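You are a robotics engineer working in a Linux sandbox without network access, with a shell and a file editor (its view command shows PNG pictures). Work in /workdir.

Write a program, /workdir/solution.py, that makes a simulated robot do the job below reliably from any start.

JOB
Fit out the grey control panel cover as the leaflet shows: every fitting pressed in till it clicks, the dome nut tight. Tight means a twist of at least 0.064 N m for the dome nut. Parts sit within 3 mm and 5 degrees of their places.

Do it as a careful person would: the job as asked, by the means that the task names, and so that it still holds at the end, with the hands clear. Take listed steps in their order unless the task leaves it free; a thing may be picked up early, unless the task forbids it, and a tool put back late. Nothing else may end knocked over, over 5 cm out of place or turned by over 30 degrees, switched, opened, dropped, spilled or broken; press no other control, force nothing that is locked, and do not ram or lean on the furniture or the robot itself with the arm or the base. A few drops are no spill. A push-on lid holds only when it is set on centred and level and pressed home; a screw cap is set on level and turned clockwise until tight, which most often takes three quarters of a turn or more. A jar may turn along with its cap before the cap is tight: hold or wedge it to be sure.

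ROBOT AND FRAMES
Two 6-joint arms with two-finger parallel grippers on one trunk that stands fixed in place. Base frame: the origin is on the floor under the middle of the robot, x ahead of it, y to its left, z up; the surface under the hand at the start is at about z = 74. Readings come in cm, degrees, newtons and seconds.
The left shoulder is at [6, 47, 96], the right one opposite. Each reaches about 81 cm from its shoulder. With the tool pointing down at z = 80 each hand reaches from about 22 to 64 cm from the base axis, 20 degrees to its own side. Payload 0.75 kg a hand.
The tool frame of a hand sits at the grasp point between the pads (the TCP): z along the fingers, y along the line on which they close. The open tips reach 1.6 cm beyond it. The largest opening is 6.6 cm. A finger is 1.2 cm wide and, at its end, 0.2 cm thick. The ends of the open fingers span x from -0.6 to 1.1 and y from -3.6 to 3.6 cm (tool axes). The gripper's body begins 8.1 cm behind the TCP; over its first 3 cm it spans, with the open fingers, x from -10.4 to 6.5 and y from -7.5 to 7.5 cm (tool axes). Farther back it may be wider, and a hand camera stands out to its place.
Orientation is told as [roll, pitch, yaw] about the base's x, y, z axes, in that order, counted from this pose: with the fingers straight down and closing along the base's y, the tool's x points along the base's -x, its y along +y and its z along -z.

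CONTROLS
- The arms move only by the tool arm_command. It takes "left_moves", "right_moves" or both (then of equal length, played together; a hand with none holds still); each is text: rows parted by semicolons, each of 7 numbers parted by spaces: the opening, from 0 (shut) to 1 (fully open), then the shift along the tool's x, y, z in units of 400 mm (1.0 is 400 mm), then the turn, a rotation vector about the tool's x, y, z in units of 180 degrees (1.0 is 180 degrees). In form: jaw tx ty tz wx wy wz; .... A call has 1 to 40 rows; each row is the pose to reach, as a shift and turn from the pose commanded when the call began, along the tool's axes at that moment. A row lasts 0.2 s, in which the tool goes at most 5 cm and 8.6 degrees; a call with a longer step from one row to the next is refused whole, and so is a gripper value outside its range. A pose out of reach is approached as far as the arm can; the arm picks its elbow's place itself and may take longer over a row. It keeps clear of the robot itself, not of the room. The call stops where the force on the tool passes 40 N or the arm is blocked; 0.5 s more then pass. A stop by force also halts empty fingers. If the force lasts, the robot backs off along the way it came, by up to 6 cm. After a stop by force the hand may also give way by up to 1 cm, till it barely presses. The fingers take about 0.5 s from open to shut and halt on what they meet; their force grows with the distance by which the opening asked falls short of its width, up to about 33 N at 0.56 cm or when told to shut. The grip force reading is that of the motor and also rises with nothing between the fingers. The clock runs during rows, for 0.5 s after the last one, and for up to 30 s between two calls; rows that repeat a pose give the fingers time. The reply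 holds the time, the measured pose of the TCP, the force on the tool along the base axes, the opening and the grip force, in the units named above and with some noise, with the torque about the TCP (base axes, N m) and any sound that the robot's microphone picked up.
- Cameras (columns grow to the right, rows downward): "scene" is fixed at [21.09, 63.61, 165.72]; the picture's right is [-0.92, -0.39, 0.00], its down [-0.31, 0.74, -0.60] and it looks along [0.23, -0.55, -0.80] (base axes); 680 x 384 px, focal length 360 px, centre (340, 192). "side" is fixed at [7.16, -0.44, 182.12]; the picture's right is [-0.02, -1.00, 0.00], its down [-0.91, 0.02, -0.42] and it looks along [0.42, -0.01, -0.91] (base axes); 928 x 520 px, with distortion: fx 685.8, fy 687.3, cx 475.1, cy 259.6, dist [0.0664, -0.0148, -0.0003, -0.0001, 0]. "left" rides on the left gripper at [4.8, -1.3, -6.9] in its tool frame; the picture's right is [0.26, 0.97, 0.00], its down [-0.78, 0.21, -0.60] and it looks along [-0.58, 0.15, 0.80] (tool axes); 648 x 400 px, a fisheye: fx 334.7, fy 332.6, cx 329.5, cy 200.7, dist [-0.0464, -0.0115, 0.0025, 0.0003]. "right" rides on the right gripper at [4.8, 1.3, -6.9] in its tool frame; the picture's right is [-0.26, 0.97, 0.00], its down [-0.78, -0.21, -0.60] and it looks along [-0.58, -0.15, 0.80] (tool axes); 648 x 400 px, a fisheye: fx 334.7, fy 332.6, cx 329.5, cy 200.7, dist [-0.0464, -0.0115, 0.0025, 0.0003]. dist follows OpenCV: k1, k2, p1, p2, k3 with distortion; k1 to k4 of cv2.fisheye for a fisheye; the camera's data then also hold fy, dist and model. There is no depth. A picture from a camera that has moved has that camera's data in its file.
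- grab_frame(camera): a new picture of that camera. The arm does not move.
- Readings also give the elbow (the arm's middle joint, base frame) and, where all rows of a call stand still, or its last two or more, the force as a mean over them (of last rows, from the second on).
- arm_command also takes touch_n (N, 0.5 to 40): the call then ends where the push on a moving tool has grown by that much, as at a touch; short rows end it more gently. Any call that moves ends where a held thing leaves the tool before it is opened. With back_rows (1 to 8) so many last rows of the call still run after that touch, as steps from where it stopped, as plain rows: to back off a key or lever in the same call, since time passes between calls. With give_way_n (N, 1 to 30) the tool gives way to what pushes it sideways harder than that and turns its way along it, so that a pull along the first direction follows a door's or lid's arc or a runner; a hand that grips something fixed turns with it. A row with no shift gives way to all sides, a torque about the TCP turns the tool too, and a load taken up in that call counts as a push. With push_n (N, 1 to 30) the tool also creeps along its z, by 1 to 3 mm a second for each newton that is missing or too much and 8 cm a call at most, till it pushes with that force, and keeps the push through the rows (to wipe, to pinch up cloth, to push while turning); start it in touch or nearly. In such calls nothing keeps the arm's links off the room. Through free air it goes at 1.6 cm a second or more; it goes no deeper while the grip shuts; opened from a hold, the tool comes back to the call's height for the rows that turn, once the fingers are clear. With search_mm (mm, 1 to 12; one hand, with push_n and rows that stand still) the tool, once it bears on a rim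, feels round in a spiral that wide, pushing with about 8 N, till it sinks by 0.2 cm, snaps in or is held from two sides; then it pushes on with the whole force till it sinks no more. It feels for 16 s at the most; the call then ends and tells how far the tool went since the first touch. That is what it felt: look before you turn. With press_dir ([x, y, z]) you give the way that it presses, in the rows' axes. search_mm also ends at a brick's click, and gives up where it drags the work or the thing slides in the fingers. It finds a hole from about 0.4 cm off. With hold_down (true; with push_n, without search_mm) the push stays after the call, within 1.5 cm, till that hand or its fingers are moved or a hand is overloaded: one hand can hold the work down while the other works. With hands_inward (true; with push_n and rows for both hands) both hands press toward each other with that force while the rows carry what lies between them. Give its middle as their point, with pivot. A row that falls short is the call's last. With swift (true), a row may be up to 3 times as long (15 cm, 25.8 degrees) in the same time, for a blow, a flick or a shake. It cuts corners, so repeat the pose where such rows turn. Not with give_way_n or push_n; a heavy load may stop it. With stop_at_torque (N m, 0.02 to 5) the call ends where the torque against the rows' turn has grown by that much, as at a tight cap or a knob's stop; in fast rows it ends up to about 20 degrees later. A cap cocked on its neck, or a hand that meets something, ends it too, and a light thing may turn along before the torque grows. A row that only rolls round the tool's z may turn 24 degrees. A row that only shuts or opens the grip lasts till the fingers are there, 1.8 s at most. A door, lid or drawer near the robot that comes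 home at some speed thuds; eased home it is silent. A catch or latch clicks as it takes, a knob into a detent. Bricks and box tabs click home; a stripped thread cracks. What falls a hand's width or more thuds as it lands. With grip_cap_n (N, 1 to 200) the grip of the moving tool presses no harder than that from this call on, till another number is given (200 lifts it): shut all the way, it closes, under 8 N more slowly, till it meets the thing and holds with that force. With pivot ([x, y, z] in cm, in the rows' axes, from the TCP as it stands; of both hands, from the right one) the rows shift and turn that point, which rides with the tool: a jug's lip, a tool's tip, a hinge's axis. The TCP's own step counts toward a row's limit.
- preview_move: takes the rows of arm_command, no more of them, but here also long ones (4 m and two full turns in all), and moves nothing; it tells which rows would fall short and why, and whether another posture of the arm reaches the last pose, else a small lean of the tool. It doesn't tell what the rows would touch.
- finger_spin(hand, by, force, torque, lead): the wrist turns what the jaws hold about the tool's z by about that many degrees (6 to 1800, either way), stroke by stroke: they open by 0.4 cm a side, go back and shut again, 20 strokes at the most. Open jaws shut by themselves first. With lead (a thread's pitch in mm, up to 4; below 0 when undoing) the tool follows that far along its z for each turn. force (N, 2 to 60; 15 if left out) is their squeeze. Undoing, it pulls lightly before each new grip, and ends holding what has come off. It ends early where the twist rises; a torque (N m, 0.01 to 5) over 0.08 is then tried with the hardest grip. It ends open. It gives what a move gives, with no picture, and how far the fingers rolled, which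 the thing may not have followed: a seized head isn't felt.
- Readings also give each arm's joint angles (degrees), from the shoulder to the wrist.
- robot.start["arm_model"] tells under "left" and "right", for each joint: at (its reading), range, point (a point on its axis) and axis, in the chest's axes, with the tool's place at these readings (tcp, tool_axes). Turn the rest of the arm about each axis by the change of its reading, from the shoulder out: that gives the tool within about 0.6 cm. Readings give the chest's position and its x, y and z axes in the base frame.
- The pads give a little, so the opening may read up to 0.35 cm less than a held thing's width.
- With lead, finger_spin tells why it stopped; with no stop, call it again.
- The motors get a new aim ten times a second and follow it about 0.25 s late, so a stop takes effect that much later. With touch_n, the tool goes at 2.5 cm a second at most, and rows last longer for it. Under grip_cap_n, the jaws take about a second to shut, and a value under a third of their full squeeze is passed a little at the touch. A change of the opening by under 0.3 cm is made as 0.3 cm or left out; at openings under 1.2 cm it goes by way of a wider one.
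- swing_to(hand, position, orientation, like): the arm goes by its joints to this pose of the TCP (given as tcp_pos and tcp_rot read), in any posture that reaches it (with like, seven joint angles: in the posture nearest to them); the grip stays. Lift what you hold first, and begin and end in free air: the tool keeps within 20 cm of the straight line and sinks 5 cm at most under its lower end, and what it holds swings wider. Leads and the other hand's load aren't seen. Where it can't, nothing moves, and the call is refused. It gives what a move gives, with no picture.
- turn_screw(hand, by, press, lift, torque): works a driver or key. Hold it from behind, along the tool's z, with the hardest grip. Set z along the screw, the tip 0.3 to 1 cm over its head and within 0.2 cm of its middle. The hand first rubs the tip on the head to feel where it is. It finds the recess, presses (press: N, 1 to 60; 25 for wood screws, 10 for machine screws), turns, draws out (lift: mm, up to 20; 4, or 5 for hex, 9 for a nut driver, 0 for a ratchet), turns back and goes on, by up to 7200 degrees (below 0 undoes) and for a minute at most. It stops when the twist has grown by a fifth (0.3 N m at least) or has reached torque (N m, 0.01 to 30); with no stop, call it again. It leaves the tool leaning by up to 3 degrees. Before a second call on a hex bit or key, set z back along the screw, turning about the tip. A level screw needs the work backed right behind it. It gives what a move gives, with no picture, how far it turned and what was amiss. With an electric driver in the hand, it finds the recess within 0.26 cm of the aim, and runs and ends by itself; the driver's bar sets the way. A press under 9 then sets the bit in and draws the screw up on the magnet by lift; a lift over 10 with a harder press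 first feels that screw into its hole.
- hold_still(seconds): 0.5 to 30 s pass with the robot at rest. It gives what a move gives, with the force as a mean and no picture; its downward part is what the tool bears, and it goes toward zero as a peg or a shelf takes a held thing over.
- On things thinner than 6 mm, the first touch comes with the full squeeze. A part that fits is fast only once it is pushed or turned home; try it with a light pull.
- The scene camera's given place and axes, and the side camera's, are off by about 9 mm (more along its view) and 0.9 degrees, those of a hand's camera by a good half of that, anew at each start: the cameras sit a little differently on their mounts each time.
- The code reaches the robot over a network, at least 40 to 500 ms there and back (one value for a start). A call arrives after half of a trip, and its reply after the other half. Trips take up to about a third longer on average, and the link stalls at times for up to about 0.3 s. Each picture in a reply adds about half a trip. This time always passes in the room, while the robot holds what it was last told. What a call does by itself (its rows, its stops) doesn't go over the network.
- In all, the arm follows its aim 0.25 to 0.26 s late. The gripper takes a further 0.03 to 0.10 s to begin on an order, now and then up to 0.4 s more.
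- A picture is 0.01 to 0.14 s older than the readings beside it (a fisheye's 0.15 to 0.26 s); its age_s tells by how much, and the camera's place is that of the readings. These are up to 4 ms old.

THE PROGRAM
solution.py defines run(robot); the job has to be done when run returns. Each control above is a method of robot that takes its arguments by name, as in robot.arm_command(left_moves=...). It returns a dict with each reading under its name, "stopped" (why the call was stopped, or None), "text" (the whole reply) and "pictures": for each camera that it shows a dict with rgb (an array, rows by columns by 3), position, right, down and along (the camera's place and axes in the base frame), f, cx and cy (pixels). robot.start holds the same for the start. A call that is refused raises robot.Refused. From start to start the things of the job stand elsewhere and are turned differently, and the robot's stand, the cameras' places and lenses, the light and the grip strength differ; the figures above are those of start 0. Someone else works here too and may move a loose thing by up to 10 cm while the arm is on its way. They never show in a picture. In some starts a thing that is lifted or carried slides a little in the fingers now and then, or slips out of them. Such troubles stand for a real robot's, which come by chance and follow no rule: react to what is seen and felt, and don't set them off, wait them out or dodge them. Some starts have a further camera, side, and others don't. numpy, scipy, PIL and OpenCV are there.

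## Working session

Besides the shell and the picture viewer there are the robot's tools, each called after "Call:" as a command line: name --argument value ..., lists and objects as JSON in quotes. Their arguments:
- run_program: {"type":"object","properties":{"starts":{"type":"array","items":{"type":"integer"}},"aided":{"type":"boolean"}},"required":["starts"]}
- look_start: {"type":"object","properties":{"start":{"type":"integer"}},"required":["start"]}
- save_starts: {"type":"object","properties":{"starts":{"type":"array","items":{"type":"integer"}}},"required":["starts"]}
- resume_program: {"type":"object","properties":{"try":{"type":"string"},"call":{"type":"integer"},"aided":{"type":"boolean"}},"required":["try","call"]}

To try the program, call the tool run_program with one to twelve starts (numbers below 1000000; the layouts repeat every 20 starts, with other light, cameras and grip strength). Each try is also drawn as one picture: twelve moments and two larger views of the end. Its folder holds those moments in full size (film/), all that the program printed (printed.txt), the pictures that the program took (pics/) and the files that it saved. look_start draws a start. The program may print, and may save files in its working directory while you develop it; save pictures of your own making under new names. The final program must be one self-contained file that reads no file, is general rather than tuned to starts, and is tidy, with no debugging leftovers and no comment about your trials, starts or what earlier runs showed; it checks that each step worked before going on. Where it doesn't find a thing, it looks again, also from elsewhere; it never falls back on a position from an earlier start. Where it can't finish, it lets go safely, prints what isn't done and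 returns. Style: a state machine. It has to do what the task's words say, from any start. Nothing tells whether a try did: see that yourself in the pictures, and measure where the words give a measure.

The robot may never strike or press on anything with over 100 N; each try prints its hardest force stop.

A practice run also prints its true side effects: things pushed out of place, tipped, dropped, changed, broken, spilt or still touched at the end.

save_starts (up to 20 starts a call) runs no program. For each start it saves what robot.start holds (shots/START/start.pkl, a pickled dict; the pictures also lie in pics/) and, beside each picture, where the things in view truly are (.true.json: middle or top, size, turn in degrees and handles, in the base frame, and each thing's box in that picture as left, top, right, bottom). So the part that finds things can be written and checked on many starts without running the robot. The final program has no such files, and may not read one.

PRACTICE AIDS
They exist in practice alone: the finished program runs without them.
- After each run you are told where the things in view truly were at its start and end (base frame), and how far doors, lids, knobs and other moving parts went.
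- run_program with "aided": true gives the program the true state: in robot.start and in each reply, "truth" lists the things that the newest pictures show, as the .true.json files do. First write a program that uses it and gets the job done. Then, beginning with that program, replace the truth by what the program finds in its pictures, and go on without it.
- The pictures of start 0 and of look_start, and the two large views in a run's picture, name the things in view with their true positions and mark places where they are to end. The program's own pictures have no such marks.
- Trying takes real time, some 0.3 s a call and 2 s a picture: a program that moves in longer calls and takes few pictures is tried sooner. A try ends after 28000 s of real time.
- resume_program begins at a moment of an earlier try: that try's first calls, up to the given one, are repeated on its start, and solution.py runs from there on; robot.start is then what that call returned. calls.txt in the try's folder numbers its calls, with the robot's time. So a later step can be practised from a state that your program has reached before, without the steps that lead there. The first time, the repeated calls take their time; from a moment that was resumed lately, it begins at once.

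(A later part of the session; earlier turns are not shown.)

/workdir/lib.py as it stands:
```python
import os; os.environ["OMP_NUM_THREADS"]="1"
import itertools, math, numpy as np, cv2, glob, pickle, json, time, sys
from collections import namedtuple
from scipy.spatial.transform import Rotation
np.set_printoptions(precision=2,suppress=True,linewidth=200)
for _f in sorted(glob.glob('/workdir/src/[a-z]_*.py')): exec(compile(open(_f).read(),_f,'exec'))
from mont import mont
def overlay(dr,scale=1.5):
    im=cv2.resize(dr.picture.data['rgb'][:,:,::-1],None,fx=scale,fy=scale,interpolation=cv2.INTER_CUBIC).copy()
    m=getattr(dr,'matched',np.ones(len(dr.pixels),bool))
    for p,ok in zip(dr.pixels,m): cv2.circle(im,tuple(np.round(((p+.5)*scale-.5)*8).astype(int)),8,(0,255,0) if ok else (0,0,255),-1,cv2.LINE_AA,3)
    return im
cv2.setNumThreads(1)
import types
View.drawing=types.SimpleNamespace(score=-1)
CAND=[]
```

Call:
run_program --starts '[200,201,202,203,204,205,206,207,208,209,210,211]'

```text
start 200: the program ran to its end; ended at 639 s after 276 calls; force stops 0; side effects: none; picture: runs/034_start200/film.png
truly, at the start (base frame, cm): stop collar middle [51.7, -39.4, 76.2], turned -89.0 degrees; display bezel middle [58.4, 46.4, 76.2], turned -90.0 degrees; vent grille middle [58.4, 35.9, 76.2], turned -90.0 degrees; vent grille middle [59.4, -27.0, 76.2], turned -89.0 degrees; lamp lens middle [52.3, -25.6, 76.4], turned -89.0 degrees; lamp lens middle [51.3, 34.5, 76.4], turned -90.0 degrees; lamp lens middle [51.4, 40.0, 76.4], turned -90.0 degrees; push key middle [46.0, 35.5, 76.2], turned -90.0 degrees; push key middle [47.1, -26.8, 76.2], turned -89.0 degrees; rubber grommet middle [51.4, 47.0, 76.2], turned -90.0 degrees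; rubber grommet middle [52.5, -31.6, 76.2], turned -89.0 degrees; cable gland middle [45.7, 42.0, 76.5], turned -90.0 degrees; push rivet middle [41.0, 35.0, 76.0], turned -90.0 degrees; push rivet middle [40.9, 40.0, 76.0], turned -90.0 degrees; push rivet middle [42.0, -26.4, 76.0], turned -89.0 degrees; push rivet middle [42.2, -31.4, 76.0], turned -89.0 degrees
truly, at the end (base frame, cm): stop collar middle [51.6, -39.4, 76.2], turned -88.0 degrees; display bezel middle [58.4, 46.4, 76.2], turned -91.0 degrees; vent grille middle [58.6, 14.6, 79.2], turned -90.0 degrees; vent grille middle [58.6, -4.4, 79.2], turned -91.0 degrees; lamp lens middle [24.2, 2.3, 75.4], turned -54.0 degrees; lamp lens middle [52.6, 5.1, 79.4], turned -120.0 degrees; lamp lens middle [52.6, 0.6, 79.4], turned -146.0 degrees; push key middle [46.0, 35.6, 76.2], turned -91.0 degrees; push key middle [47.0, -26.8, 76.2], turned -88.0 degrees; rubber grommet middle [53.2, 18.6, 79.3], turned -119.0 degrees; rubber grommet middle [53.2, -8.4, 79.3], turned -72.0 degrees; cable gland middle [45.6, 42.1, 76.5], turned -91.0 degrees; push rivet middle [61.0, 19.9, 79.1], turned -99.0 degrees; push rivet middle [45.4, 19.9, 79.1], turned -109.0 degrees; push rivet middle [61.0, -9.7, 79.1], turned -59.0 degrees; push rivet middle [45.4, -9.7, 79.1], turned -71.0 degrees
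Not fitted: red lamp, key, key, gland, bezel, collar, nut, stop button, window.

start 201: the program ran to its end; ended at 1008 s after 533 calls; force stops 1, the hardest at 40 N; side effects: none; picture: runs/034_start201/film.png
truly, at the start (base frame, cm): stop collar middle [47.5, -37.2, 76.2], turned -98.0 degrees; display bezel middle [50.0, 46.8, 76.2], turned -79.0 degrees; vent grille middle [52.0, 36.5, 76.2], turned -79.0 degrees; vent grille middle [57.2, -26.3, 76.2], turned -98.0 degrees; lamp lens middle [50.5, -23.8, 76.4], turned -98.0 degrees; lamp lens middle [45.5, 33.6, 76.4], turned -79.0 degrees; lamp lens middle [44.4, 39.0, 76.4], turned -79.0 degrees; push key middle [40.1, 33.6, 76.2], turned -79.0 degrees; push key middle [45.1, -24.0, 76.2], turned -98.0 degrees; rubber grommet middle [43.0, 45.9, 76.2], turned -79.0 degrees; rubber grommet middle [49.6, -29.7, 76.2], turned -98.0 degrees; cable gland middle [38.4, 39.9, 76.5], turned -79.0 degrees; push rivet middle [35.3, 32.1, 76.0], turned -79.0 degrees; push rivet middle [34.1, 36.9, 76.0], turned -79.0 degrees; push rivet middle [40.2, -22.8, 76.0], turned -98.0 degrees; push rivet middle [39.5, -27.7, 76.0], turned -98.0 degrees
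truly, at the end (base frame, cm): stop collar middle [48.0, -3.9, 79.2], turned -86.0 degrees; display bezel middle [58.6, 5.1, 79.2], turned -90.0 degrees; vent grille middle [58.6, 14.6, 79.2], turned -90.0 degrees; vent grille middle [58.6, -4.4, 79.2], turned -90.0 degrees; lamp lens middle [52.6, 9.6, 79.4], turned -40.0 degrees; lamp lens middle [52.6, 5.1, 79.4], turned -101.0 degrees; lamp lens middle [52.6, 0.6, 79.4], turned -90.0 degrees; push key middle [47.0, 7.7, 79.2], turned -90.0 degrees; push key middle [47.0, 2.5, 79.3], turned -90.0 degrees; rubber grommet middle [53.2, 18.6, 79.3], turned -109.0 degrees; rubber grommet middle [53.2, -8.4, 79.3], turned -74.0 degrees; cable gland middle [48.0, 14.1, 79.5], turned -90.0 degrees; push rivet middle [61.0, 19.9, 79.1], turned -79.0 degrees; push rivet middle [45.4, 19.9, 79.1], turned -90.0 degrees; push rivet middle [61.0, -9.7, 79.1], turned -79.0 degrees; push rivet middle [45.4, -9.7, 79.1], turned -91.0 degrees
All fittings are in and the dome nut is tight.

start 202: the program ran to its end; ended at 1006 s after 512 calls; force stops 1, the hardest at 40 N; side effects: none; picture: runs/034_start202/film.png
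truly, at the start (base frame, cm): stop collar middle [54.1, -33.5, 76.2], turned -91.0 degrees; display bezel middle [55.1, 43.2, 76.2], turned -88.0 degrees; vent grille middle [55.5, 32.7, 76.2], turned -88.0 degrees; vent grille middle [62.2, -21.4, 76.2], turned -91.0 degrees; lamp lens middle [55.3, -19.8, 76.4], turned -91.0 degrees; lamp lens middle [48.5, 31.0, 76.4], turned -88.0 degrees; lamp lens middle [48.3, 36.5, 76.4], turned -88.0 degrees; push key middle [43.2, 31.8, 76.2], turned -88.0 degrees; push key middle [49.9, -20.8, 76.2], turned -91.0 degrees; rubber grommet middle [48.0, 43.5, 76.2], turned -88.0 degrees; rubber grommet middle [55.2, -25.8, 76.2], turned -91.0 degrees; cable gland middle [42.5, 38.3, 76.5], turned -88.0 degrees; push rivet middle [38.2, 31.1, 76.0], turned -88.0 degrees; push rivet middle [37.8, 36.1, 76.0], turned -88.0 degrees; push rivet middle [45.0, -20.2, 76.0], turned -91.0 degrees; push rivet middle [44.9, -25.2, 76.0], turned -91.0 degrees
truly, at the end (base frame, cm): stop collar middle [48.2, -4.0, 79.2], turned -87.0 degrees; display bezel middle [58.8, 5.0, 79.2], turned -90.0 degrees; vent grille middle [58.8, 14.5, 79.2], turned -90.0 degrees; vent grille middle [58.7, -4.5, 79.2], turned -91.0 degrees; lamp lens middle [52.8, 9.5, 79.4], turned -39.0 degrees; lamp lens middle [52.8, 5.0, 79.4], turned -110.0 degrees; lamp lens middle [52.8, 0.5, 79.4], turned -107.0 degrees; push key middle [47.2, 7.6, 79.2], turned -89.0 degrees; push key middle [47.2, 2.4, 79.2], turned -90.0 degrees; rubber grommet middle [53.4, 18.5, 79.3], turned -108.0 degrees; rubber grommet middle [53.3, -8.5, 79.3], turned -73.0 degrees; cable gland middle [48.2, 14.0, 79.6], turned -90.0 degrees; push rivet middle [61.2, 19.8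, 79.1], turned -92.0 degrees; push rivet middle [45.6, 19.8, 79.1], turned -100.0 degrees; push rivet middle [61.1, -9.8, 79.1], turned -79.0 degrees; push rivet middle [45.5, -9.8, 79.1], turned -80.0 degrees
All fittings are in and the dome nut is tight.

start 203: the program ran to its end; ended at 1237 s after 516 calls; force stops 0; side effects: none; picture: runs/034_start203/film.png
truly, at the start (base frame, cm): stop collar middle [55.8, -36.5, 76.2], turned -83.0 degrees; display bezel middle [59.7, 42.8, 76.2], turned -92.0 degrees; vent grille middle [59.3, 32.3, 76.2], turned -92.0 degrees; vent grille middle [62.3, -23.4, 76.2], turned -83.0 degrees; lamp lens middle [55.2, -22.8, 76.4], turned -83.0 degrees; lamp lens middle [52.3, 31.0, 76.4], turned -92.0 degrees; lamp lens middle [52.5, 36.5, 76.4], turned -92.0 degrees; push key middle [47.0, 32.2, 76.2], turned -92.0 degrees; push key middle [50.1, -24.4, 76.2], turned -83.0 degrees; rubber grommet middle [52.7, 43.5, 76.2], turned -92.0 degrees; rubber grommet middle [55.9, -28.7, 76.2], turned -83.0 degrees; cable gland middle [46.8, 38.7, 76.5], turned -92.0 degrees; push rivet middle [42.0, 31.9, 76.0], turned -92.0 degrees; push rivet middle [42.0, 36.9, 76.0], turned -92.0 degrees; push rivet middle [45.0, -24.5, 76.0], turned -83.0 degrees; push rivet middle [45.6, -29.4, 76.0], turned -83.0 degrees
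truly, at the end (base frame, cm): stop collar middle [48.1, -4.0, 79.2], turned -86.0 degrees; display bezel middle [58.7, 5.0, 79.2], turned -90.0 degrees; vent grille middle [58.7, 14.5, 79.2], turned -90.0 degrees; vent grille middle [58.7, -4.5, 79.2], turned -90.0 degrees; lamp lens middle [52.7, 9.5, 79.4], turned -35.0 degrees; lamp lens middle [52.7, 5.0, 79.4], turned -109.0 degrees; lamp lens middle [52.7, 0.5, 79.4], turned -130.0 degrees; push key middle [47.1, 7.6, 79.2], turned -90.0 degrees; push key middle [47.1, 2.4, 79.3], turned -90.0 degrees; rubber grommet middle [53.3, 18.5, 79.3], turned -120.0 degrees; rubber grommet middle [53.3, -8.5, 79.3], turned -71.0 degrees; cable gland middle [48.1, 14.0, 79.6], turned -90.0 degrees; push rivet middle [61.1, 19.8, 79.1], turned -100.0 degrees; push rivet middle [45.5, 19.8, 79.1], turned -109.0 degrees; push rivet middle [61.1, -9.8, 79.1], turned -59.0 degrees; push rivet middle [45.5, -9.8, 79.1], turned -60.0 degrees
All fittings are in and the dome nut is tight.

start 204: the program ran to its end; ended at 1085 s after 507 calls; force stops 0; side effects: none; picture: runs/034_start204/film.png
truly, at the start (base frame, cm): stop collar middle [50.2, -37.4, 76.2], turned -80.0 degrees; display bezel middle [48.1, 43.9, 76.2], turned -77.0 degrees; vent grille middle [50.4, 33.7, 76.2], turned -77.0 degrees; vent grille middle [55.9, -24.0, 76.2], turned -80.0 degrees; lamp lens middle [48.7, -23.8, 76.4], turned -80.0 degrees; lamp lens middle [43.9, 30.7, 76.4], turned -77.0 degrees; lamp lens middle [42.7, 36.0, 76.4], turned -77.0 degrees; push key middle [38.5, 30.5, 76.2], turned -77.0 degrees; push key middle [43.7, -25.7, 76.2], turned -80.0 degrees; rubber grommet middle [41.2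, 42.8, 76.2], turned -77.0 degrees; rubber grommet middle [49.8, -29.7, 76.2], turned -80.0 degrees; cable gland middle [36.7, 36.7, 76.5], turned -77.0 degrees; push rivet middle [33.8, 28.9, 76.0], turned -77.0 degrees; push rivet middle [32.5, 33.7, 76.0], turned -77.0 degrees; push rivet middle [38.7, -26.1, 76.0], turned -80.0 degrees; push rivet middle [39.6, -31.0, 76.0], turned -80.0 degrees
truly, at the end (base frame, cm): stop collar middle [48.0, -4.1, 79.2], turned -84.0 degrees; display bezel middle [58.6, 4.9, 79.2], turned -90.0 degrees; vent grille middle [58.6, 14.4, 79.2], turned -90.0 degrees; vent grille middle [58.6, -4.6, 79.2], turned -90.0 degrees; lamp lens middle [52.6, 9.4, 79.4], turned -30.0 degrees; lamp lens middle [52.6, 4.9, 79.4], turned -88.0 degrees; lamp lens middle [52.6, 0.4, 79.4], turned -127.0 degrees; push key middle [47.0, 7.5, 79.2], turned -90.0 degrees; push key middle [47.0, 2.3, 79.3], turned -90.0 degrees; rubber grommet middle [53.2, 18.4, 79.3], turned -97.0 degrees; rubber grommet middle [53.2, -8.6, 79.3], turned -73.0 degrees; cable gland middle [48.0, 13.9, 79.6], turned -89.0 degrees; push rivet middle [61.0, 19.7, 79.1], turned -50.0 degrees; push rivet middle [45.4, 19.7, 79.1], turned -89.0 degrees; push rivet middle [61.0, -9.9, 79.1], turned -59.0 degrees; push rivet middle [45.4, -9.9, 79.1], turned -60.0 degrees
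Not fitted: window.

start 205: the program ran to its end; ended at 1122 s after 569 calls; force stops 0; side effects: none; picture: runs/034_start205/film.png
truly, at the start (base frame, cm): stop collar middle [41.7, -37.7, 76.2], turned -109.0 degrees; display bezel middle [54.0, 42.9, 76.2], turned -86.0 degrees; vent grille middle [54.7, 32.5, 76.2], turned -86.0 degrees; vent grille middle [53.2, -28.7, 76.2], turned -109.0 degrees; lamp lens middle [47.1, -25.0, 76.4], turned -109.0 degrees; lamp lens middle [47.8, 30.5, 76.4], turned -86.0 degrees; lamp lens middle [47.4, 36.0, 76.4], turned -86.0 degrees; push key middle [42.5, 31.1, 76.2], turned -86.0 degrees; push key middle [41.7, -24.3, 76.2], turned -109.0 degrees; rubber grommet middle [47.0, 43.0, 76.2], turned -86.0 degrees; rubber grommet middle [45.1, -30.7, 76.2], turned -109.0 degrees; cable gland middle [41.6, 37.6, 76.5], turned -86.0 degrees; push rivet middle [37.5, 30.3, 76.0], turned -86.0 degrees; push rivet middle [37.0, 35.2, 76.0], turned -86.0 degrees; push rivet middle [37.2, -22.2, 76.0], turned -109.0 degrees; push rivet middle [35.6, -26.9, 76.0], turned -109.0 degrees
truly, at the end (base frame, cm): stop collar middle [48.0, -3.9, 79.2], turned -91.0 degrees; display bezel middle [58.6, 5.1, 79.2], turned -90.0 degrees; vent grille middle [58.6, 14.6, 79.2], turned -90.0 degrees; vent grille middle [58.6, -4.4, 79.2], turned -90.0 degrees; lamp lens middle [52.6, 9.6, 79.4], turned -59.0 degrees; lamp lens middle [52.6, 5.1, 79.4], turned -110.0 degrees; lamp lens middle [52.6, 0.6, 79.4], turned -102.0 degrees; push key middle [47.0, 7.7, 79.2], turned -89.0 degrees; push key middle [47.0, 2.5, 79.2], turned -90.0 degrees; rubber grommet middle [53.2, 18.6, 79.3], turned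 -107.0 degrees; rubber grommet middle [53.2, -8.4, 79.3], turned -87.0 degrees; cable gland middle [48.0, 14.1, 79.6], turned -90.0 degrees; push rivet middle [61.0, 19.9, 79.1], turned -110.0 degrees; push rivet middle [45.4, 19.9, 79.1], turned -100.0 degrees; push rivet middle [61.0, -9.7, 79.1], turned -95.0 degrees; push rivet middle [45.4, -9.7, 79.1], turned -101.0 degrees
All fittings are in and the dome nut is tight.

start 206: the program ran to its end; ended at 1141 s after 475 calls; force stops 1, the hardest at 40 N; side effects: none; picture: runs/034_start206/film.png
truly, at the start (base frame, cm): stop collar middle [52.0, -35.9, 76.2], turned -91.0 degrees; display bezel middle [55.4, 46.9, 76.2], turned -77.0 degrees; vent grille middle [57.7, 36.6, 76.2], turned -77.0 degrees; vent grille middle [60.2, -23.9, 76.2], turned -91.0 degrees; lamp lens middle [53.3, -22.2, 76.4], turned -91.0 degrees; lamp lens middle [51.2, 33.7, 76.4], turned -77.0 degrees; lamp lens middle [50.0, 39.0, 76.4], turned -77.0 degrees; push key middle [45.8, 33.5, 76.2], turned -77.0 degrees; push key middle [47.9, -23.1, 76.2], turned -91.0 degrees; rubber grommet middle [48.5, 45.9, 76.2], turned -77.0 degrees; rubber grommet middle [53.1, -28.2, 76.2], turned -91.0 degrees; cable gland middle [44.0, 39.8, 76.5], turned -77.0 degrees; push rivet middle [41.0, 31.9, 76.0], turned -77.0 degrees; push rivet middle [39.7, 36.8, 76.0], turned -77.0 degrees; push rivet middle [43.0, -22.5, 76.0], turned -91.0 degrees; push rivet middle [42.8, -27.5, 76.0], turned -91.0 degrees
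truly, at the end (base frame, cm): stop collar middle [48.1, -4.0, 79.2], turned -90.0 degrees; display bezel middle [58.7, 5.0, 79.2], turned -90.0 degrees; vent grille middle [58.7, 14.5, 79.2], turned -90.0 degrees; vent grille middle [58.7, -4.5, 79.2], turned -90.0 degrees; lamp lens middle [52.7, 9.5, 79.4], turned -40.0 degrees; lamp lens middle [52.7, 5.0, 79.4], turned -101.0 degrees; lamp lens middle [52.7, 0.5, 79.4], turned -130.0 degrees; push key middle [47.1, 7.6, 79.2], turned -90.0 degrees; push key middle [47.1, 2.4, 79.2], turned -90.0 degrees; rubber grommet middle [53.3, 18.5, 79.3], turned -100.0 degrees; rubber grommet middle [53.3, -8.5, 79.3], turned -73.0 degrees; cable gland middle [48.1, 14.0, 79.5], turned -90.0 degrees; push rivet middle [61.2, 19.8, 79.1], turned -81.0 degrees; push rivet middle [45.6, 19.8, 79.1], turned -101.0 degrees; push rivet middle [61.1, -9.8, 79.1], turned -69.0 degrees; push rivet middle [45.5, -9.8, 79.1], turned -79.0 degrees
All fittings are in and the dome nut is tight.

start 207: the program ran to its end; ended at 1011 s after 508 calls; force stops 0; side effects: none; picture: runs/034_start207/film.png
truly, at the start (base frame, cm): stop collar middle [59.8, -36.8, 76.2], turned -93.0 degrees; display bezel middle [59.3, 42.1, 76.2], turned -92.0 degrees; vent grille middle [59.0, 31.6, 76.2], turned -92.0 degrees; vent grille middle [68.5, -25.1, 76.2], turned -93.0 degrees; lamp lens middle [61.6, -23.2, 76.4], turned -93.0 degrees; lamp lens middle [51.9, 30.3, 76.4], turned -92.0 degrees; lamp lens middle [52.1, 35.8, 76.4], turned -92.0 degrees; push key middle [46.7, 31.4, 76.2], turned -92.0 degrees; push key middle [56.2, -23.9, 76.2], turned -93.0 degrees; rubber grommet middle [52.3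, 42.8, 76.2], turned -92.0 degrees; rubber grommet middle [61.2, -29.2, 76.2], turned -93.0 degrees; cable gland middle [46.5, 38.0, 76.5], turned -92.0 degrees; push rivet middle [41.7, 31.1, 76.0], turned -92.0 degrees; push rivet middle [41.6, 36.1, 76.0], turned -92.0 degrees; push rivet middle [51.2, -23.1, 76.0], turned -93.0 degrees; push rivet middle [51.0, -28.1, 76.0], turned -93.0 degrees
truly, at the end (base frame, cm): stop collar middle [48.0, -3.9, 79.2], turned -80.0 degrees; display bezel middle [58.6, 5.1, 79.2], turned -90.0 degrees; vent grille middle [58.6, 14.6, 79.2], turned -90.0 degrees; vent grille middle [58.6, -4.4, 79.2], turned -90.0 degrees; lamp lens middle [52.6, 9.6, 79.4], turned -38.0 degrees; lamp lens middle [52.6, 5.1, 79.4], turned -110.0 degrees; lamp lens middle [52.6, 0.6, 79.4], turned -129.0 degrees; push key middle [47.0, 7.7, 79.2], turned -90.0 degrees; push key middle [47.0, 2.5, 79.2], turned -90.0 degrees; rubber grommet middle [53.2, 18.6, 79.3], turned -119.0 degrees; rubber grommet middle [53.2, -8.4, 79.3], turned -76.0 degrees; cable gland middle [48.0, 14.1, 79.5], turned -90.0 degrees; push rivet middle [61.0, 19.9, 79.1], turned -99.0 degrees; push rivet middle [45.4, 19.9, 79.1], turned -110.0 degrees; push rivet middle [61.0, -9.7, 79.1], turned -79.0 degrees; push rivet middle [45.4, -9.7, 79.1], turned -69.0 degrees
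All fittings are in and the dome nut is tight.

start 208: the program ran to its end; ended at 1060 s after 532 calls; force stops 0; side effects: none; picture: runs/034_start208/film.png
truly, at the start (base frame, cm): stop collar middle [55.9, -39.2, 76.2], turned -79.0 degrees; display bezel middle [63.9, 45.3, 76.2], turned -87.0 degrees; vent grille middle [64.5, 34.8, 76.2], turned -87.0 degrees; vent grille middle [61.4, -25.7, 76.2], turned -79.0 degrees; lamp lens middle [54.3, -25.5, 76.4], turned -79.0 degrees; lamp lens middle [57.6, 32.9, 76.4], turned -87.0 degrees; lamp lens middle [57.3, 38.4, 76.4], turned -87.0 degrees; push key middle [52.3, 33.6, 76.2], turned -87.0 degrees; push key middle [49.3, -27.5, 76.2], turned -79.0 degrees; rubber grommet middle [56.9, 45.4, 76.2], turned -87.0 degrees; rubber grommet middle [55.4, -31.4, 76.2], turned -79.0 degrees; cable gland middle [51.5, 40.1, 76.5], turned -87.0 degrees; push rivet middle [47.3, 32.8, 76.0], turned -87.0 degrees; push rivet middle [46.8, 37.8, 76.0], turned -87.0 degrees; push rivet middle [44.2, -28.0, 76.0], turned -79.0 degrees; push rivet middle [45.2, -32.9, 76.0], turned -79.0 degrees
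truly, at the end (base frame, cm): stop collar middle [48.1, -4.0, 79.2], turned -82.0 degrees; display bezel middle [58.7, 5.0, 79.2], turned -90.0 degrees; vent grille middle [58.7, 14.5, 79.2], turned -90.0 degrees; vent grille middle [58.7, -4.5, 79.2], turned -90.0 degrees; lamp lens middle [52.7, 9.5, 79.4], turned -20.0 degrees; lamp lens middle [52.7, 5.0, 79.4], turned -108.0 degrees; lamp lens middle [52.7, 0.5, 79.4], turned -118.0 degrees; push key middle [47.1, 7.6, 79.2], turned -90.0 degrees; push key middle [47.1, 2.4, 79.3], turned -90.0 degrees; rubber grommet middle [53.3, 18.5, 79.3], turned -118.0 degrees; rubber grommet middle [53.3, -8.5, 79.3], turned -71.0 degrees; cable gland middle [48.1, 14.0, 79.5], turned -90.0 degrees; push rivet middle [61.1, 19.8, 79.1], turned -89.0 degrees; push rivet middle [45.5, 19.8, 79.1], turned -109.0 degrees; push rivet middle [61.1, -9.8, 79.1], turned -45.0 degrees; push rivet middle [45.5, -9.8, 79.1], turned -60.0 degrees
All fittings are in and the dome nut is tight.

start 209: the program ran to its end; ended at 1129 s after 543 calls; force stops 1, the hardest at 40 N; side effects: none; picture: runs/034_start209/film.png
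truly, at the start (base frame, cm): stop collar middle [56.6, -40.3, 76.2], turned -84.0 degrees; display bezel middle [51.3, 50.0, 76.2], turned -61.0 degrees; vent grille middle [56.3, 40.7, 76.2], turned -61.0 degrees; vent grille middle [63.4, -27.4, 76.2], turned -84.0 degrees; lamp lens middle [56.3, -26.6, 76.4], turned -84.0 degrees; lamp lens middle [50.9, 36.1, 76.4], turned -61.0 degrees; lamp lens middle [48.2, 40.9, 76.4], turned -61.0 degrees; push key middle [45.8, 34.4, 76.2], turned -61.0 degrees; push key middle [51.1, -28.1, 76.2], turned -84.0 degrees; rubber grommet middle [44.9, 47.0, 76.2], turned -61.0 degrees; rubber grommet middle [56.8, -32.5, 76.2], turned -84.0 degrees; cable gland middle [42.3, 39.9, 76.5], turned -61.0 degrees; push rivet middle [41.6, 31.6, 76.0], turned -61.0 degrees; push rivet middle [39.0, 35.8, 76.0], turned -61.0 degrees; push rivet middle [46.1, -28.1, 76.0], turned -84.0 degrees; push rivet middle [46.5, -33.0, 76.0], turned -84.0 degrees
truly, at the end (base frame, cm): stop collar middle [48.2, -4.0, 79.2], turned -85.0 degrees; display bezel middle [58.8, 5.0, 79.2], turned -90.0 degrees; vent grille middle [58.8, 14.5, 79.2], turned -90.0 degrees; vent grille middle [58.8, -4.5, 79.2], turned -90.0 degrees; lamp lens middle [52.8, 9.5, 79.4], turned -31.0 degrees; lamp lens middle [52.8, 5.0, 79.4], turned -85.0 degrees; lamp lens middle [52.8, 0.5, 79.4], turned -86.0 degrees; push key middle [47.2, 7.6, 79.2], turned -90.0 degrees; push key middle [47.2, 2.4, 79.2], turned -90.0 degrees; rubber grommet middle [53.4, 18.5, 79.3], turned -98.0 degrees; rubber grommet middle [53.4, -8.5, 79.3], turned -74.0 degrees; cable gland middle [48.1, 14.0, 79.5], turned -90.0 degrees; push rivet middle [61.2, 19.8,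 79.1], turned -71.0 degrees; push rivet middle [45.6, 19.8, 79.1], turned -81.0 degrees; push rivet middle [61.2, -9.8, 79.1], turned -59.0 degrees; push rivet middle [45.6, -9.8, 79.1], turned -61.0 degrees
All fittings are in and the dome nut is tight.

start 210: the program ran to its end; ended at 1160 s after 568 calls; force stops 2, the hardest at 42 N; side effects: none; picture: runs/034_start210/film.png
truly, at the start (base frame, cm): stop collar middle [62.7, -39.1, 76.2], turned -91.0 degrees; display bezel middle [51.1, 50.6, 76.2], turned -65.0 degrees; vent grille middle [55.7, 41.1, 76.2], turned -65.0 degrees; vent grille middle [70.9, -27.0, 76.2], turned -91.0 degrees; lamp lens middle [63.9, -25.5, 76.4], turned -91.0 degrees; lamp lens middle [50.0, 36.7, 76.4], turned -65.0 degrees; lamp lens middle [47.6, 41.7, 76.4], turned -65.0 degrees; push key middle [44.8, 35.4, 76.2], turned -65.0 degrees; push key middle [58.6, -26.4, 76.2], turned -91.0 degrees; rubber grommet middle [44.6, 48.0, 76.2], turned -65.0 degrees; rubber grommet middle [63.8, -31.5, 76.2], turned -91.0 degrees; cable gland middle [41.6, 41.1, 76.5], turned -65.0 degrees; push rivet middle [40.5, 32.8, 76.0], turned -65.0 degrees; push rivet middle [38.1, 37.2, 76.0], turned -65.0 degrees; push rivet middle [53.6, -25.9, 76.0], turned -91.0 degrees; push rivet middle [53.5, -30.9, 76.0], turned -91.0 degrees
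truly, at the end (base frame, cm): stop collar middle [48.1, -3.9, 79.2], turned -84.0 degrees; display bezel middle [58.7, 5.1, 79.2], turned -90.0 degrees; vent grille middle [58.7, 14.6, 79.2], turned -90.0 degrees; vent grille middle [58.7, -4.4, 79.2], turned -91.0 degrees; lamp lens middle [52.7, 9.6, 79.4], turned -31.0 degrees; lamp lens middle [52.7, 5.1, 79.4], turned -89.0 degrees; lamp lens middle [52.7, 0.6, 79.4], turned -119.0 degrees; push key middle [47.1, 7.7, 79.2], turned -90.0 degrees; push key middle [47.1, 2.4, 79.3], turned -90.0 degrees; rubber grommet middle [53.3, 18.6, 79.3], turned -94.0 degrees; rubber grommet middle [53.3, -8.4, 79.3], turned -73.0 degrees; cable gland middle [48.0, 14.1, 79.5], turned -90.0 degrees; push rivet middle [61.1, 19.9, 79.1], turned -69.0 degrees; push rivet middle [45.5, 19.9, 79.1], turned -80.0 degrees; push rivet middle [61.1, -9.7, 79.1], turned -79.0 degrees; push rivet middle [45.5, -9.7, 79.1], turned -70.0 degrees
All fittings are in and the dome nut is tight.

start 211: the program ran to its end; ended at 1090 s after 532 calls; force stops 3, the hardest at 48 N; side effects: none; picture: runs/034_start211/film.png
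truly, at the start (base frame, cm): stop collar middle [44.0, -35.3, 76.2], turned -96.0 degrees; display bezel middle [56.0, 44.4, 76.2], turned -106.0 degrees; vent grille middle [53.1, 34.3, 76.2], turned -106.0 degrees; vent grille middle [53.2, -24.0, 76.2], turned -96.0 degrees; lamp lens middle [46.4, -21.8, 76.4], turned -96.0 degrees; lamp lens middle [46.0, 34.7, 76.4], turned -106.0 degrees; lamp lens middle [47.5, 40.0, 76.4], turned -106.0 degrees; push key middle [41.2, 37.2, 76.2], turned -106.0 degrees; push key middle [41.0, -22.3, 76.2], turned -96.0 degrees; rubber grommet middle [49.4, 46.8, 76.2], turned -106.0 degrees; rubber grommet middle [45.8, -27.8, 76.2], turned -96.0 degrees; cable gland middle [42.6, 43.5, 76.5], turned -106.0 degrees; push rivet middle [36.2, 38.1, 76.0], turned -106.0 degrees; push rivet middle [37.4, 42.9, 76.0], turned -106.0 degrees; push rivet middle [36.1, -21.3, 76.0], turned -96.0 degrees; push rivet middle [35.6, -26.3, 76.0], turned -96.0 degrees
truly, at the end (base frame, cm): stop collar middle [48.1, -3.9, 79.2], turned -75.0 degrees; display bezel middle [58.7, 5.0, 79.2], turned -90.0 degrees; vent grille middle [58.7, 14.5, 79.2], turned -90.0 degrees; vent grille middle [58.7, -4.5, 79.2], turned -90.0 degrees; lamp lens middle [52.7, 9.5, 79.4], turned -50.0 degrees; lamp lens middle [52.7, 5.0, 79.4], turned -130.0 degrees; lamp lens middle [52.7, 0.5, 79.4], turned -162.0 degrees; push key middle [47.1, 7.6, 79.2], turned -90.0 degrees; push key middle [47.1, 2.4, 79.2], turned -90.0 degrees; rubber grommet middle [53.3, 18.5, 79.3], turned -141.0 degrees; rubber grommet middle [53.3, -8.5, 79.3], turned -73.0 degrees; cable gland middle [48.1, 14.0, 79.6], turned -180.0 degrees; push rivet middle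 [61.1, 19.8, 79.1], turned -149.0 degrees; push rivet middle [45.5, 19.8, 79.1], turned -130.0 degrees; push rivet middle [61.1, -9.8, 79.1], turned -78.0 degrees; push rivet middle [45.5, -9.8, 79.1], turned -90.0 degrees
All fittings are in and the dome nut is tight.
```

```bash
cd /workdir && cat rp.py | head -60; cat sol_dev.py; ls runs/034_start200 runs/034_start200/pics | head -30; cat drv.py | head -120
```

```text
# replay helpers
from lib import *
import functools
class U(pickle.Unpickler):
    def persistent_load(self,i): return None
@functools.lru_cache(None)
def hist(run): return {n:(name,kw,rep) for n,name,kw,rep in pickle.load(open('runs/%s/hist.pkl'%run,'rb'))}
@functools.lru_cache(None)
def picmap(run):
    files=[f for f in sorted(glob.glob('runs/%s/pics/*.png'%run),key=lambda f:int(os.path.basename(f).split('_')[0])) if not os.path.basename(f).startswith('000')]
    calls=[n for n,(name,kw,rep) in hist(run).items() if name=='grab_frame']
    assert len(files)==len(calls),(len(files),len(calls))
    return dict(zip(calls,files))
def picdata(run,n):
    f=picmap(run)[n]; d=json.load(open(f[:-4]+'.json')); d['rgb']=cv2.imread(f)[:,:,::-1].copy(); return d
class Fake:
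    def __init__(s,run,n): s.run,s.n=run,n
    def grab_frame(s,camera): return {'pictures':{camera:picdata(s.run,s.n)}}
def states(run,name): return sorted((int(os.path.basename(f).split('_')[0]),f) for f in glob.glob('runs/%s/st/*_%s.pkl'%(run,name)))
def load(f):
    job=U(open(f,'rb')).load()[0]
    for p in job.bench.parts:
        fresh=Fitting(p.step,p.kind,'left',(0,0),p.seat[:2,3]); p.looks,p.whole,p.size,p.corners,p.core,p.small=fresh.looks,fresh.whole,fresh.size,fresh.corners,fresh.core,fresh.small
    for p,k in zip(job.bench.parts,KIT):
        p.home=k[2],shift(*k[3]); p.sightings=[]
        if p.carrier=='lost': p.carrier=None
    return job
def crop(im,x,y,w=80,h=60,s=6):
    x=int(np.clip(x,w//2,im.shape[1]-w//2)); y=int(np.clip(y,h//2,im.shape[0]-h//2))
    return cv2.resize(im[y-h//2:y+h//2,x-w//2:x+w//2],None,fx=s,fy=s,interpolation=cv2.INTER_CUBIC)
def grid(ims,cols,out='v/a.png'):
    ims=list(ims)+[np.zeros_like(ims[0])]*(-len(ims)%cols)
    cv2.imwrite(out,np.vstack([np.hstack(ims[i:i+cols]) for i in range(0,len(ims),cols)]))
import lib
lib.note=lambda *a:None; lib.sketch=lambda *a:None
def view_at(run,job,n):
    h=hist(run); side=h[n][1]['camera']; arm=job.bench.arms[side]
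    arm.read(h[n-1][2]); arm.send=lambda *a,**k:None
    return View(Fake(run,n),arm)
def sights(run):
    """(job, picture number) for the first picture of each approach"""
    h=hist(run)
    for n,f in states(run,'approach'):
        m=next((k for k in range(n+1,n+8) if k in h and h[k][0]=='grab_frame'),None)
        if m: yield load(f),m
import sys; sys.path.insert(0,'/workdir')
from drv import *
def run(robot): drive(robot)
runs/034_start200:
calls.txt
film
film.png
pics
printed.txt
solution.py

runs/034_start200/pics:
000_left.json
000_left.png
000_right.json
000_right.png
000_scene.json
000_scene.png
000_side.json
000_side.png
005_right.json
005_right.png
009_right.json
009_right.png
015_left.json
015_left.png
019_left.json
019_left.png
023_left.json
023_left.png
029_left.json
029_left.png
045_left.json
# development driver: runs the state machine with logging
import lib
from rec import *
def drive(robot,setup=None,resume=None,hook=None):
    R=Rec(robot); lib.note=R.say; lib.sketch=R.show
    try:
        if resume:
            job,name=R.load(resume); state=getattr(job,name)
            for a in job.bench.arms.values(): a.read(robot.start)
        else: job=Job(R); state=job.survey
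        if setup: state=setup(job,R) or state
        while state:
            name=state.__name__
            R.say('== '+name); R.keep((job,name),'_'+name)
            if hook: state=hook(job,R,state) or state
            if name in ('give_up','seek'): R.grab_frame(camera='side' if 'side' in robot.start['pictures'] else 'scene')
            state=state()
            if name=='give_up':
                job.part.done=True; job.part.carrier='lost'; state=job.choose
    except Exception: R.say(traceback.format_exc()); print('crashed')
    R.close()
def start_no(): return int(os.getcwd().split('start')[-1])
```

View /workdir/runs/034_start200/film.png

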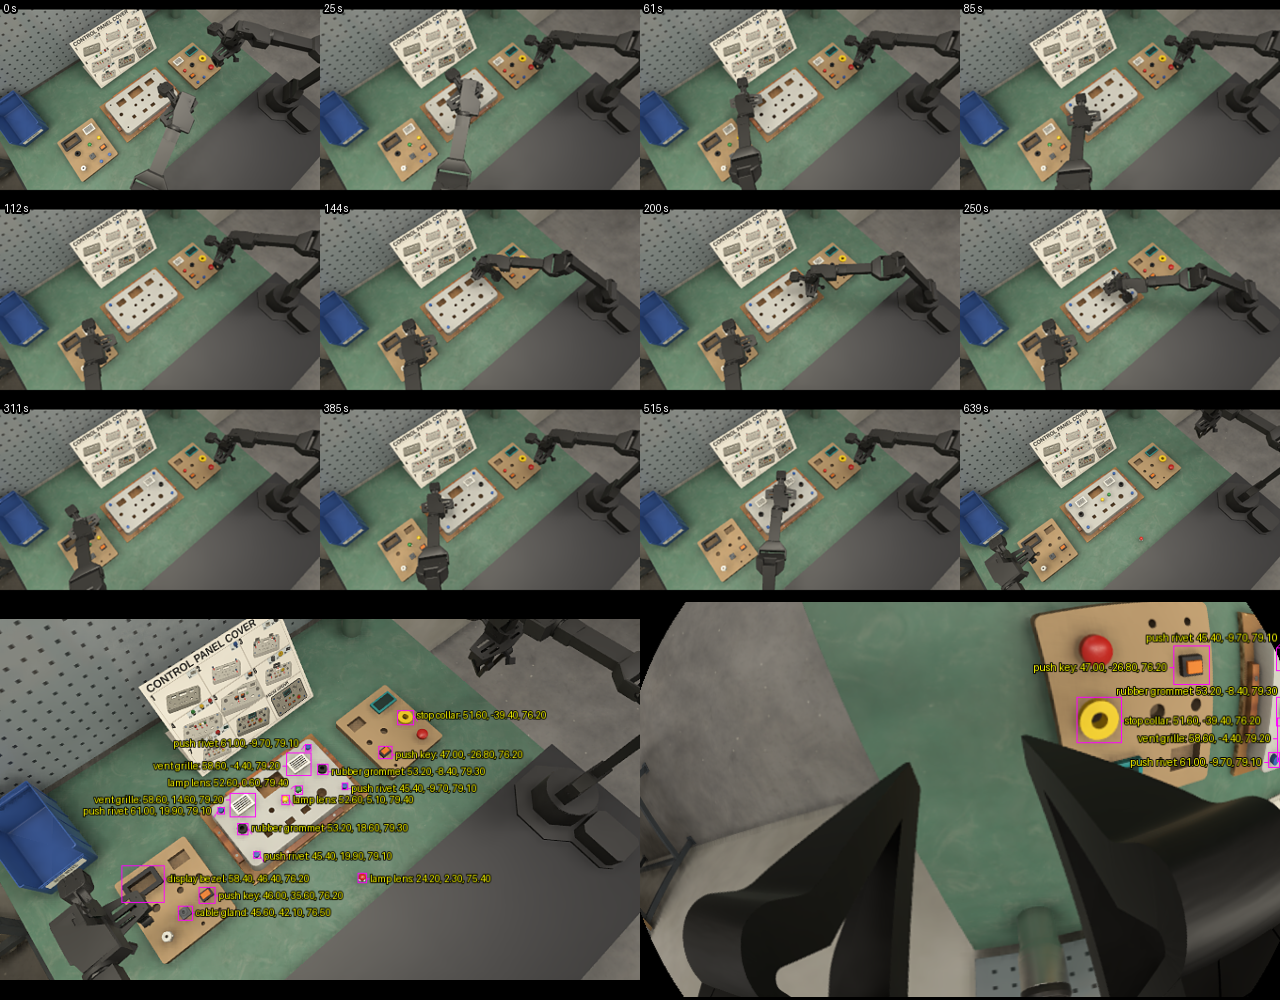

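View /workdir/runs/034_start204/film.png

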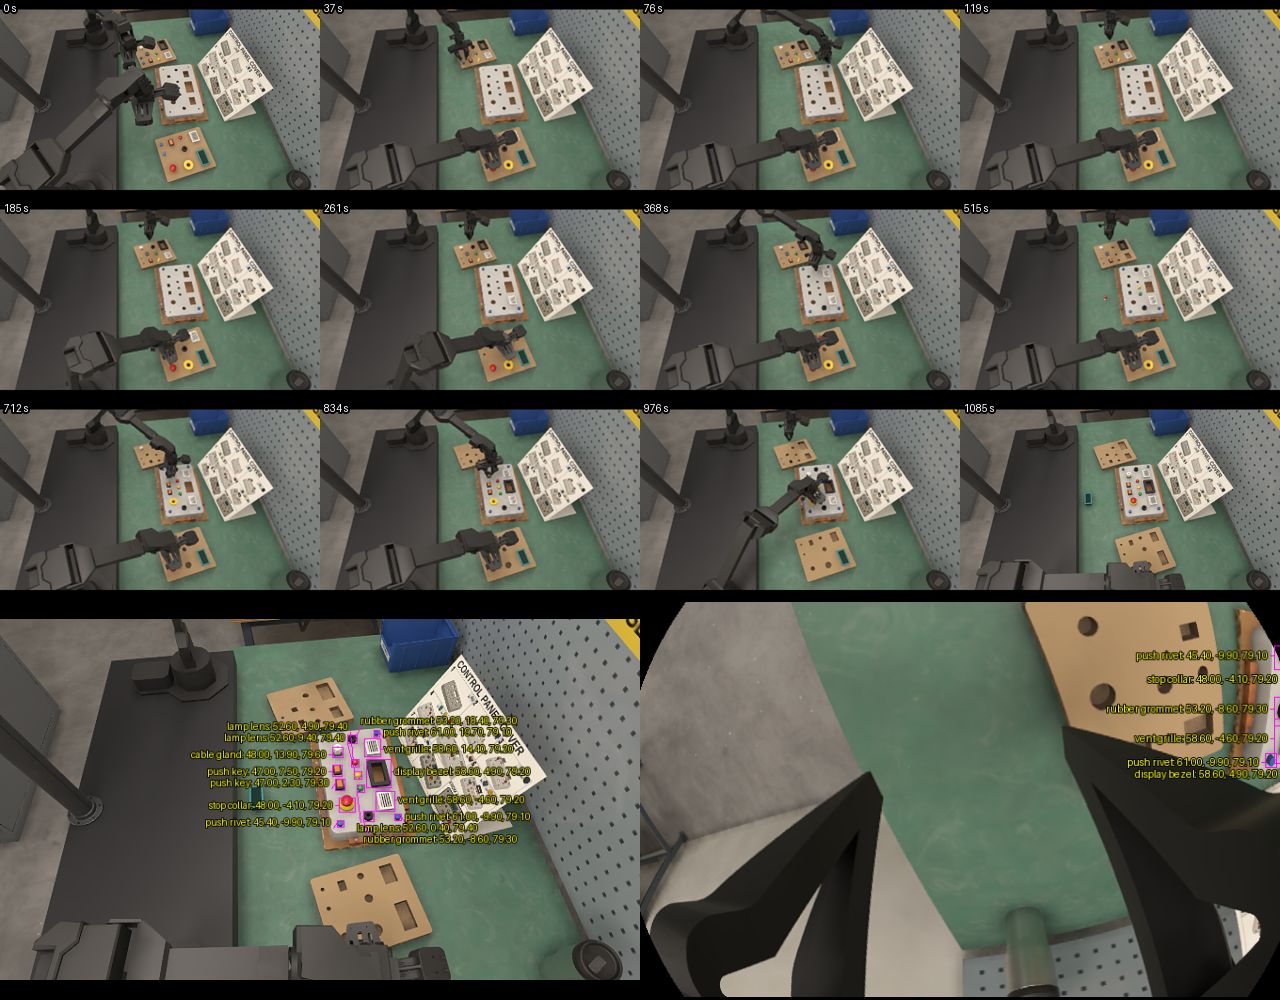

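```bash
cd /workdir && tail -60 runs/034_start200/calls.txt | cut -c1-150; echo; ls runs/034_start200/pics | grep png | tail -14 | tr '\n' ' '; echo; tail -40 runs/034_start204/calls.txt | cut -c1-120;  ls runs/034_start204/pics | grep png | tail -14 | tr '\n' ' '
```

```text
217 478.7 s arm_command
218 488.0 s arm_command
219 491.1 s arm_command
220 492.2 s arm_command
221 492.6 s grab_frame
222 494.2 s arm_command
223 495.9 s arm_command
224 497.4 s arm_command
225 503.1 s arm_command
226 504.1 s arm_command
227 504.5 s grab_frame
228 507.5 s arm_command
229 511.2 s arm_command
230 514.9 s arm_command
231 516.8 s arm_command
232 518.5 s arm_command
233 520.1 s arm_command
234 521.8 s arm_command
235 523.3 s arm_command
236 524.6 s arm_command
237 526.1 s arm_command
238 527.8 s arm_command
239 533.5 s arm_command
240 537.6 s arm_command
241 538.7 s arm_command
242 539.1 s grab_frame
243 541.1 s arm_command
244 542.5 s arm_command
245 549.2 s arm_command
246 550.3 s arm_command
247 550.7 s grab_frame
248 552.2 s arm_command
249 554.7 s arm_command
250 556.0 s arm_command
251 558.3 s arm_command
252 560.0 s arm_command
253 565.8 s arm_command
254 570.9 s arm_command
255 572.0 s arm_command
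256 572.4 s grab_frame
257 576.2 s arm_command
258 577.2 s arm_command
259 577.6 s grab_frame
260 586.6 s arm_command
261 587.7 s arm_command
262 588.1 s grab_frame
263 596.3 s arm_command
264 597.4 s arm_command
265 597.7 s grab_frame
266 607.0 s arm_command
267 608.1 s arm_command
268 608.6 s grab_frame
269 618.1 s arm_command
270 619.1 s arm_command
271 619.5 s grab_frame
272 626.1 s arm_command
273 627.4 s arm_command
274 629.1 s arm_command
275 635.4 s arm_command
276 638.7 s arm_command

212_left.png 230_left.png 236_left.png 249_left.png 263_left.png 269_left.png 285_right.png 291_right.png 301_left.png 304_left.png 307_left.png 310_left.png 314_left.png 317_left.png 
468 980.1 s arm_command
469 988.3 s arm_command
470 989.3 s arm_command
471 989.5 s grab_frame
472 990.7 s arm_command
473 992.0 s arm_command
474 993.9 s arm_command
475 1001.4 s arm_command
476 1002.3 s arm_command
477 1002.5 s grab_frame
478 1003.8 s arm_command
479 1006.0 s arm_command
480 1007.1 s arm_command
481 1008.4 s arm_command
482 1009.7 s arm_command
483 1018.5 s arm_command
484 1019.4 s arm_command
485 1026.9 s arm_command
486 1027.8 s arm_command
487 1028.0 s grab_frame
488 1036.2 s arm_command
489 1037.1 s arm_command
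490 1037.3 s grab_frame
491 1044.2 s arm_command
492 1045.1 s arm_command
493 1045.3 s grab_frame
494 1051.3 s arm_command
495 1052.3 s arm_command
496 1052.6 s grab_frame
497 1059.3 s arm_command
498 1060.2 s arm_command
499 1060.4 s grab_frame
500 1067.0 s arm_command
501 1068.0 s arm_command
502 1068.2 s grab_frame
503 1072.7 s arm_command
504 1073.8 s arm_command
505 1075.2 s arm_command
506 1081.3 s arm_command
507 1084.4 s arm_command
417_left.png 422_left.png 440_left.png 445_left.png 508_right.png 515_right.png 525_right.png 531_right.png 542_left.png 545_left.png 548_left.png 551_left.png 554_left.png 557_left.png 
```

```bash
cd /workdir && python3 - <<'E'
import cv2,numpy as np
def g(run,names,out):
    ims=[cv2.resize(cv2.imread(f'runs/{run}/pics/{n}.png'),(432,266)) for n in names]
    for i,n in zip(ims,names): cv2.putText(i,n,(5,15),0,0.5,(0,255,255),1)
    ims+= [np.zeros_like(ims[0])]*(-len(ims)%3)
    cv2.imwrite(out,np.vstack([np.hstack(ims[i:i+3]) for i in range(0,len(ims),3)]))
g('034_start200','285_right 291_right 301_left 304_left 307_left 310_left 314_left 317_left'.split(),'v/a.png')
g('034_start204','525_right 531_right 542_left 545_left 548_left 551_left 554_left 557_left'.split(),'v/b.png')
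E
```

```text
(no output)
```

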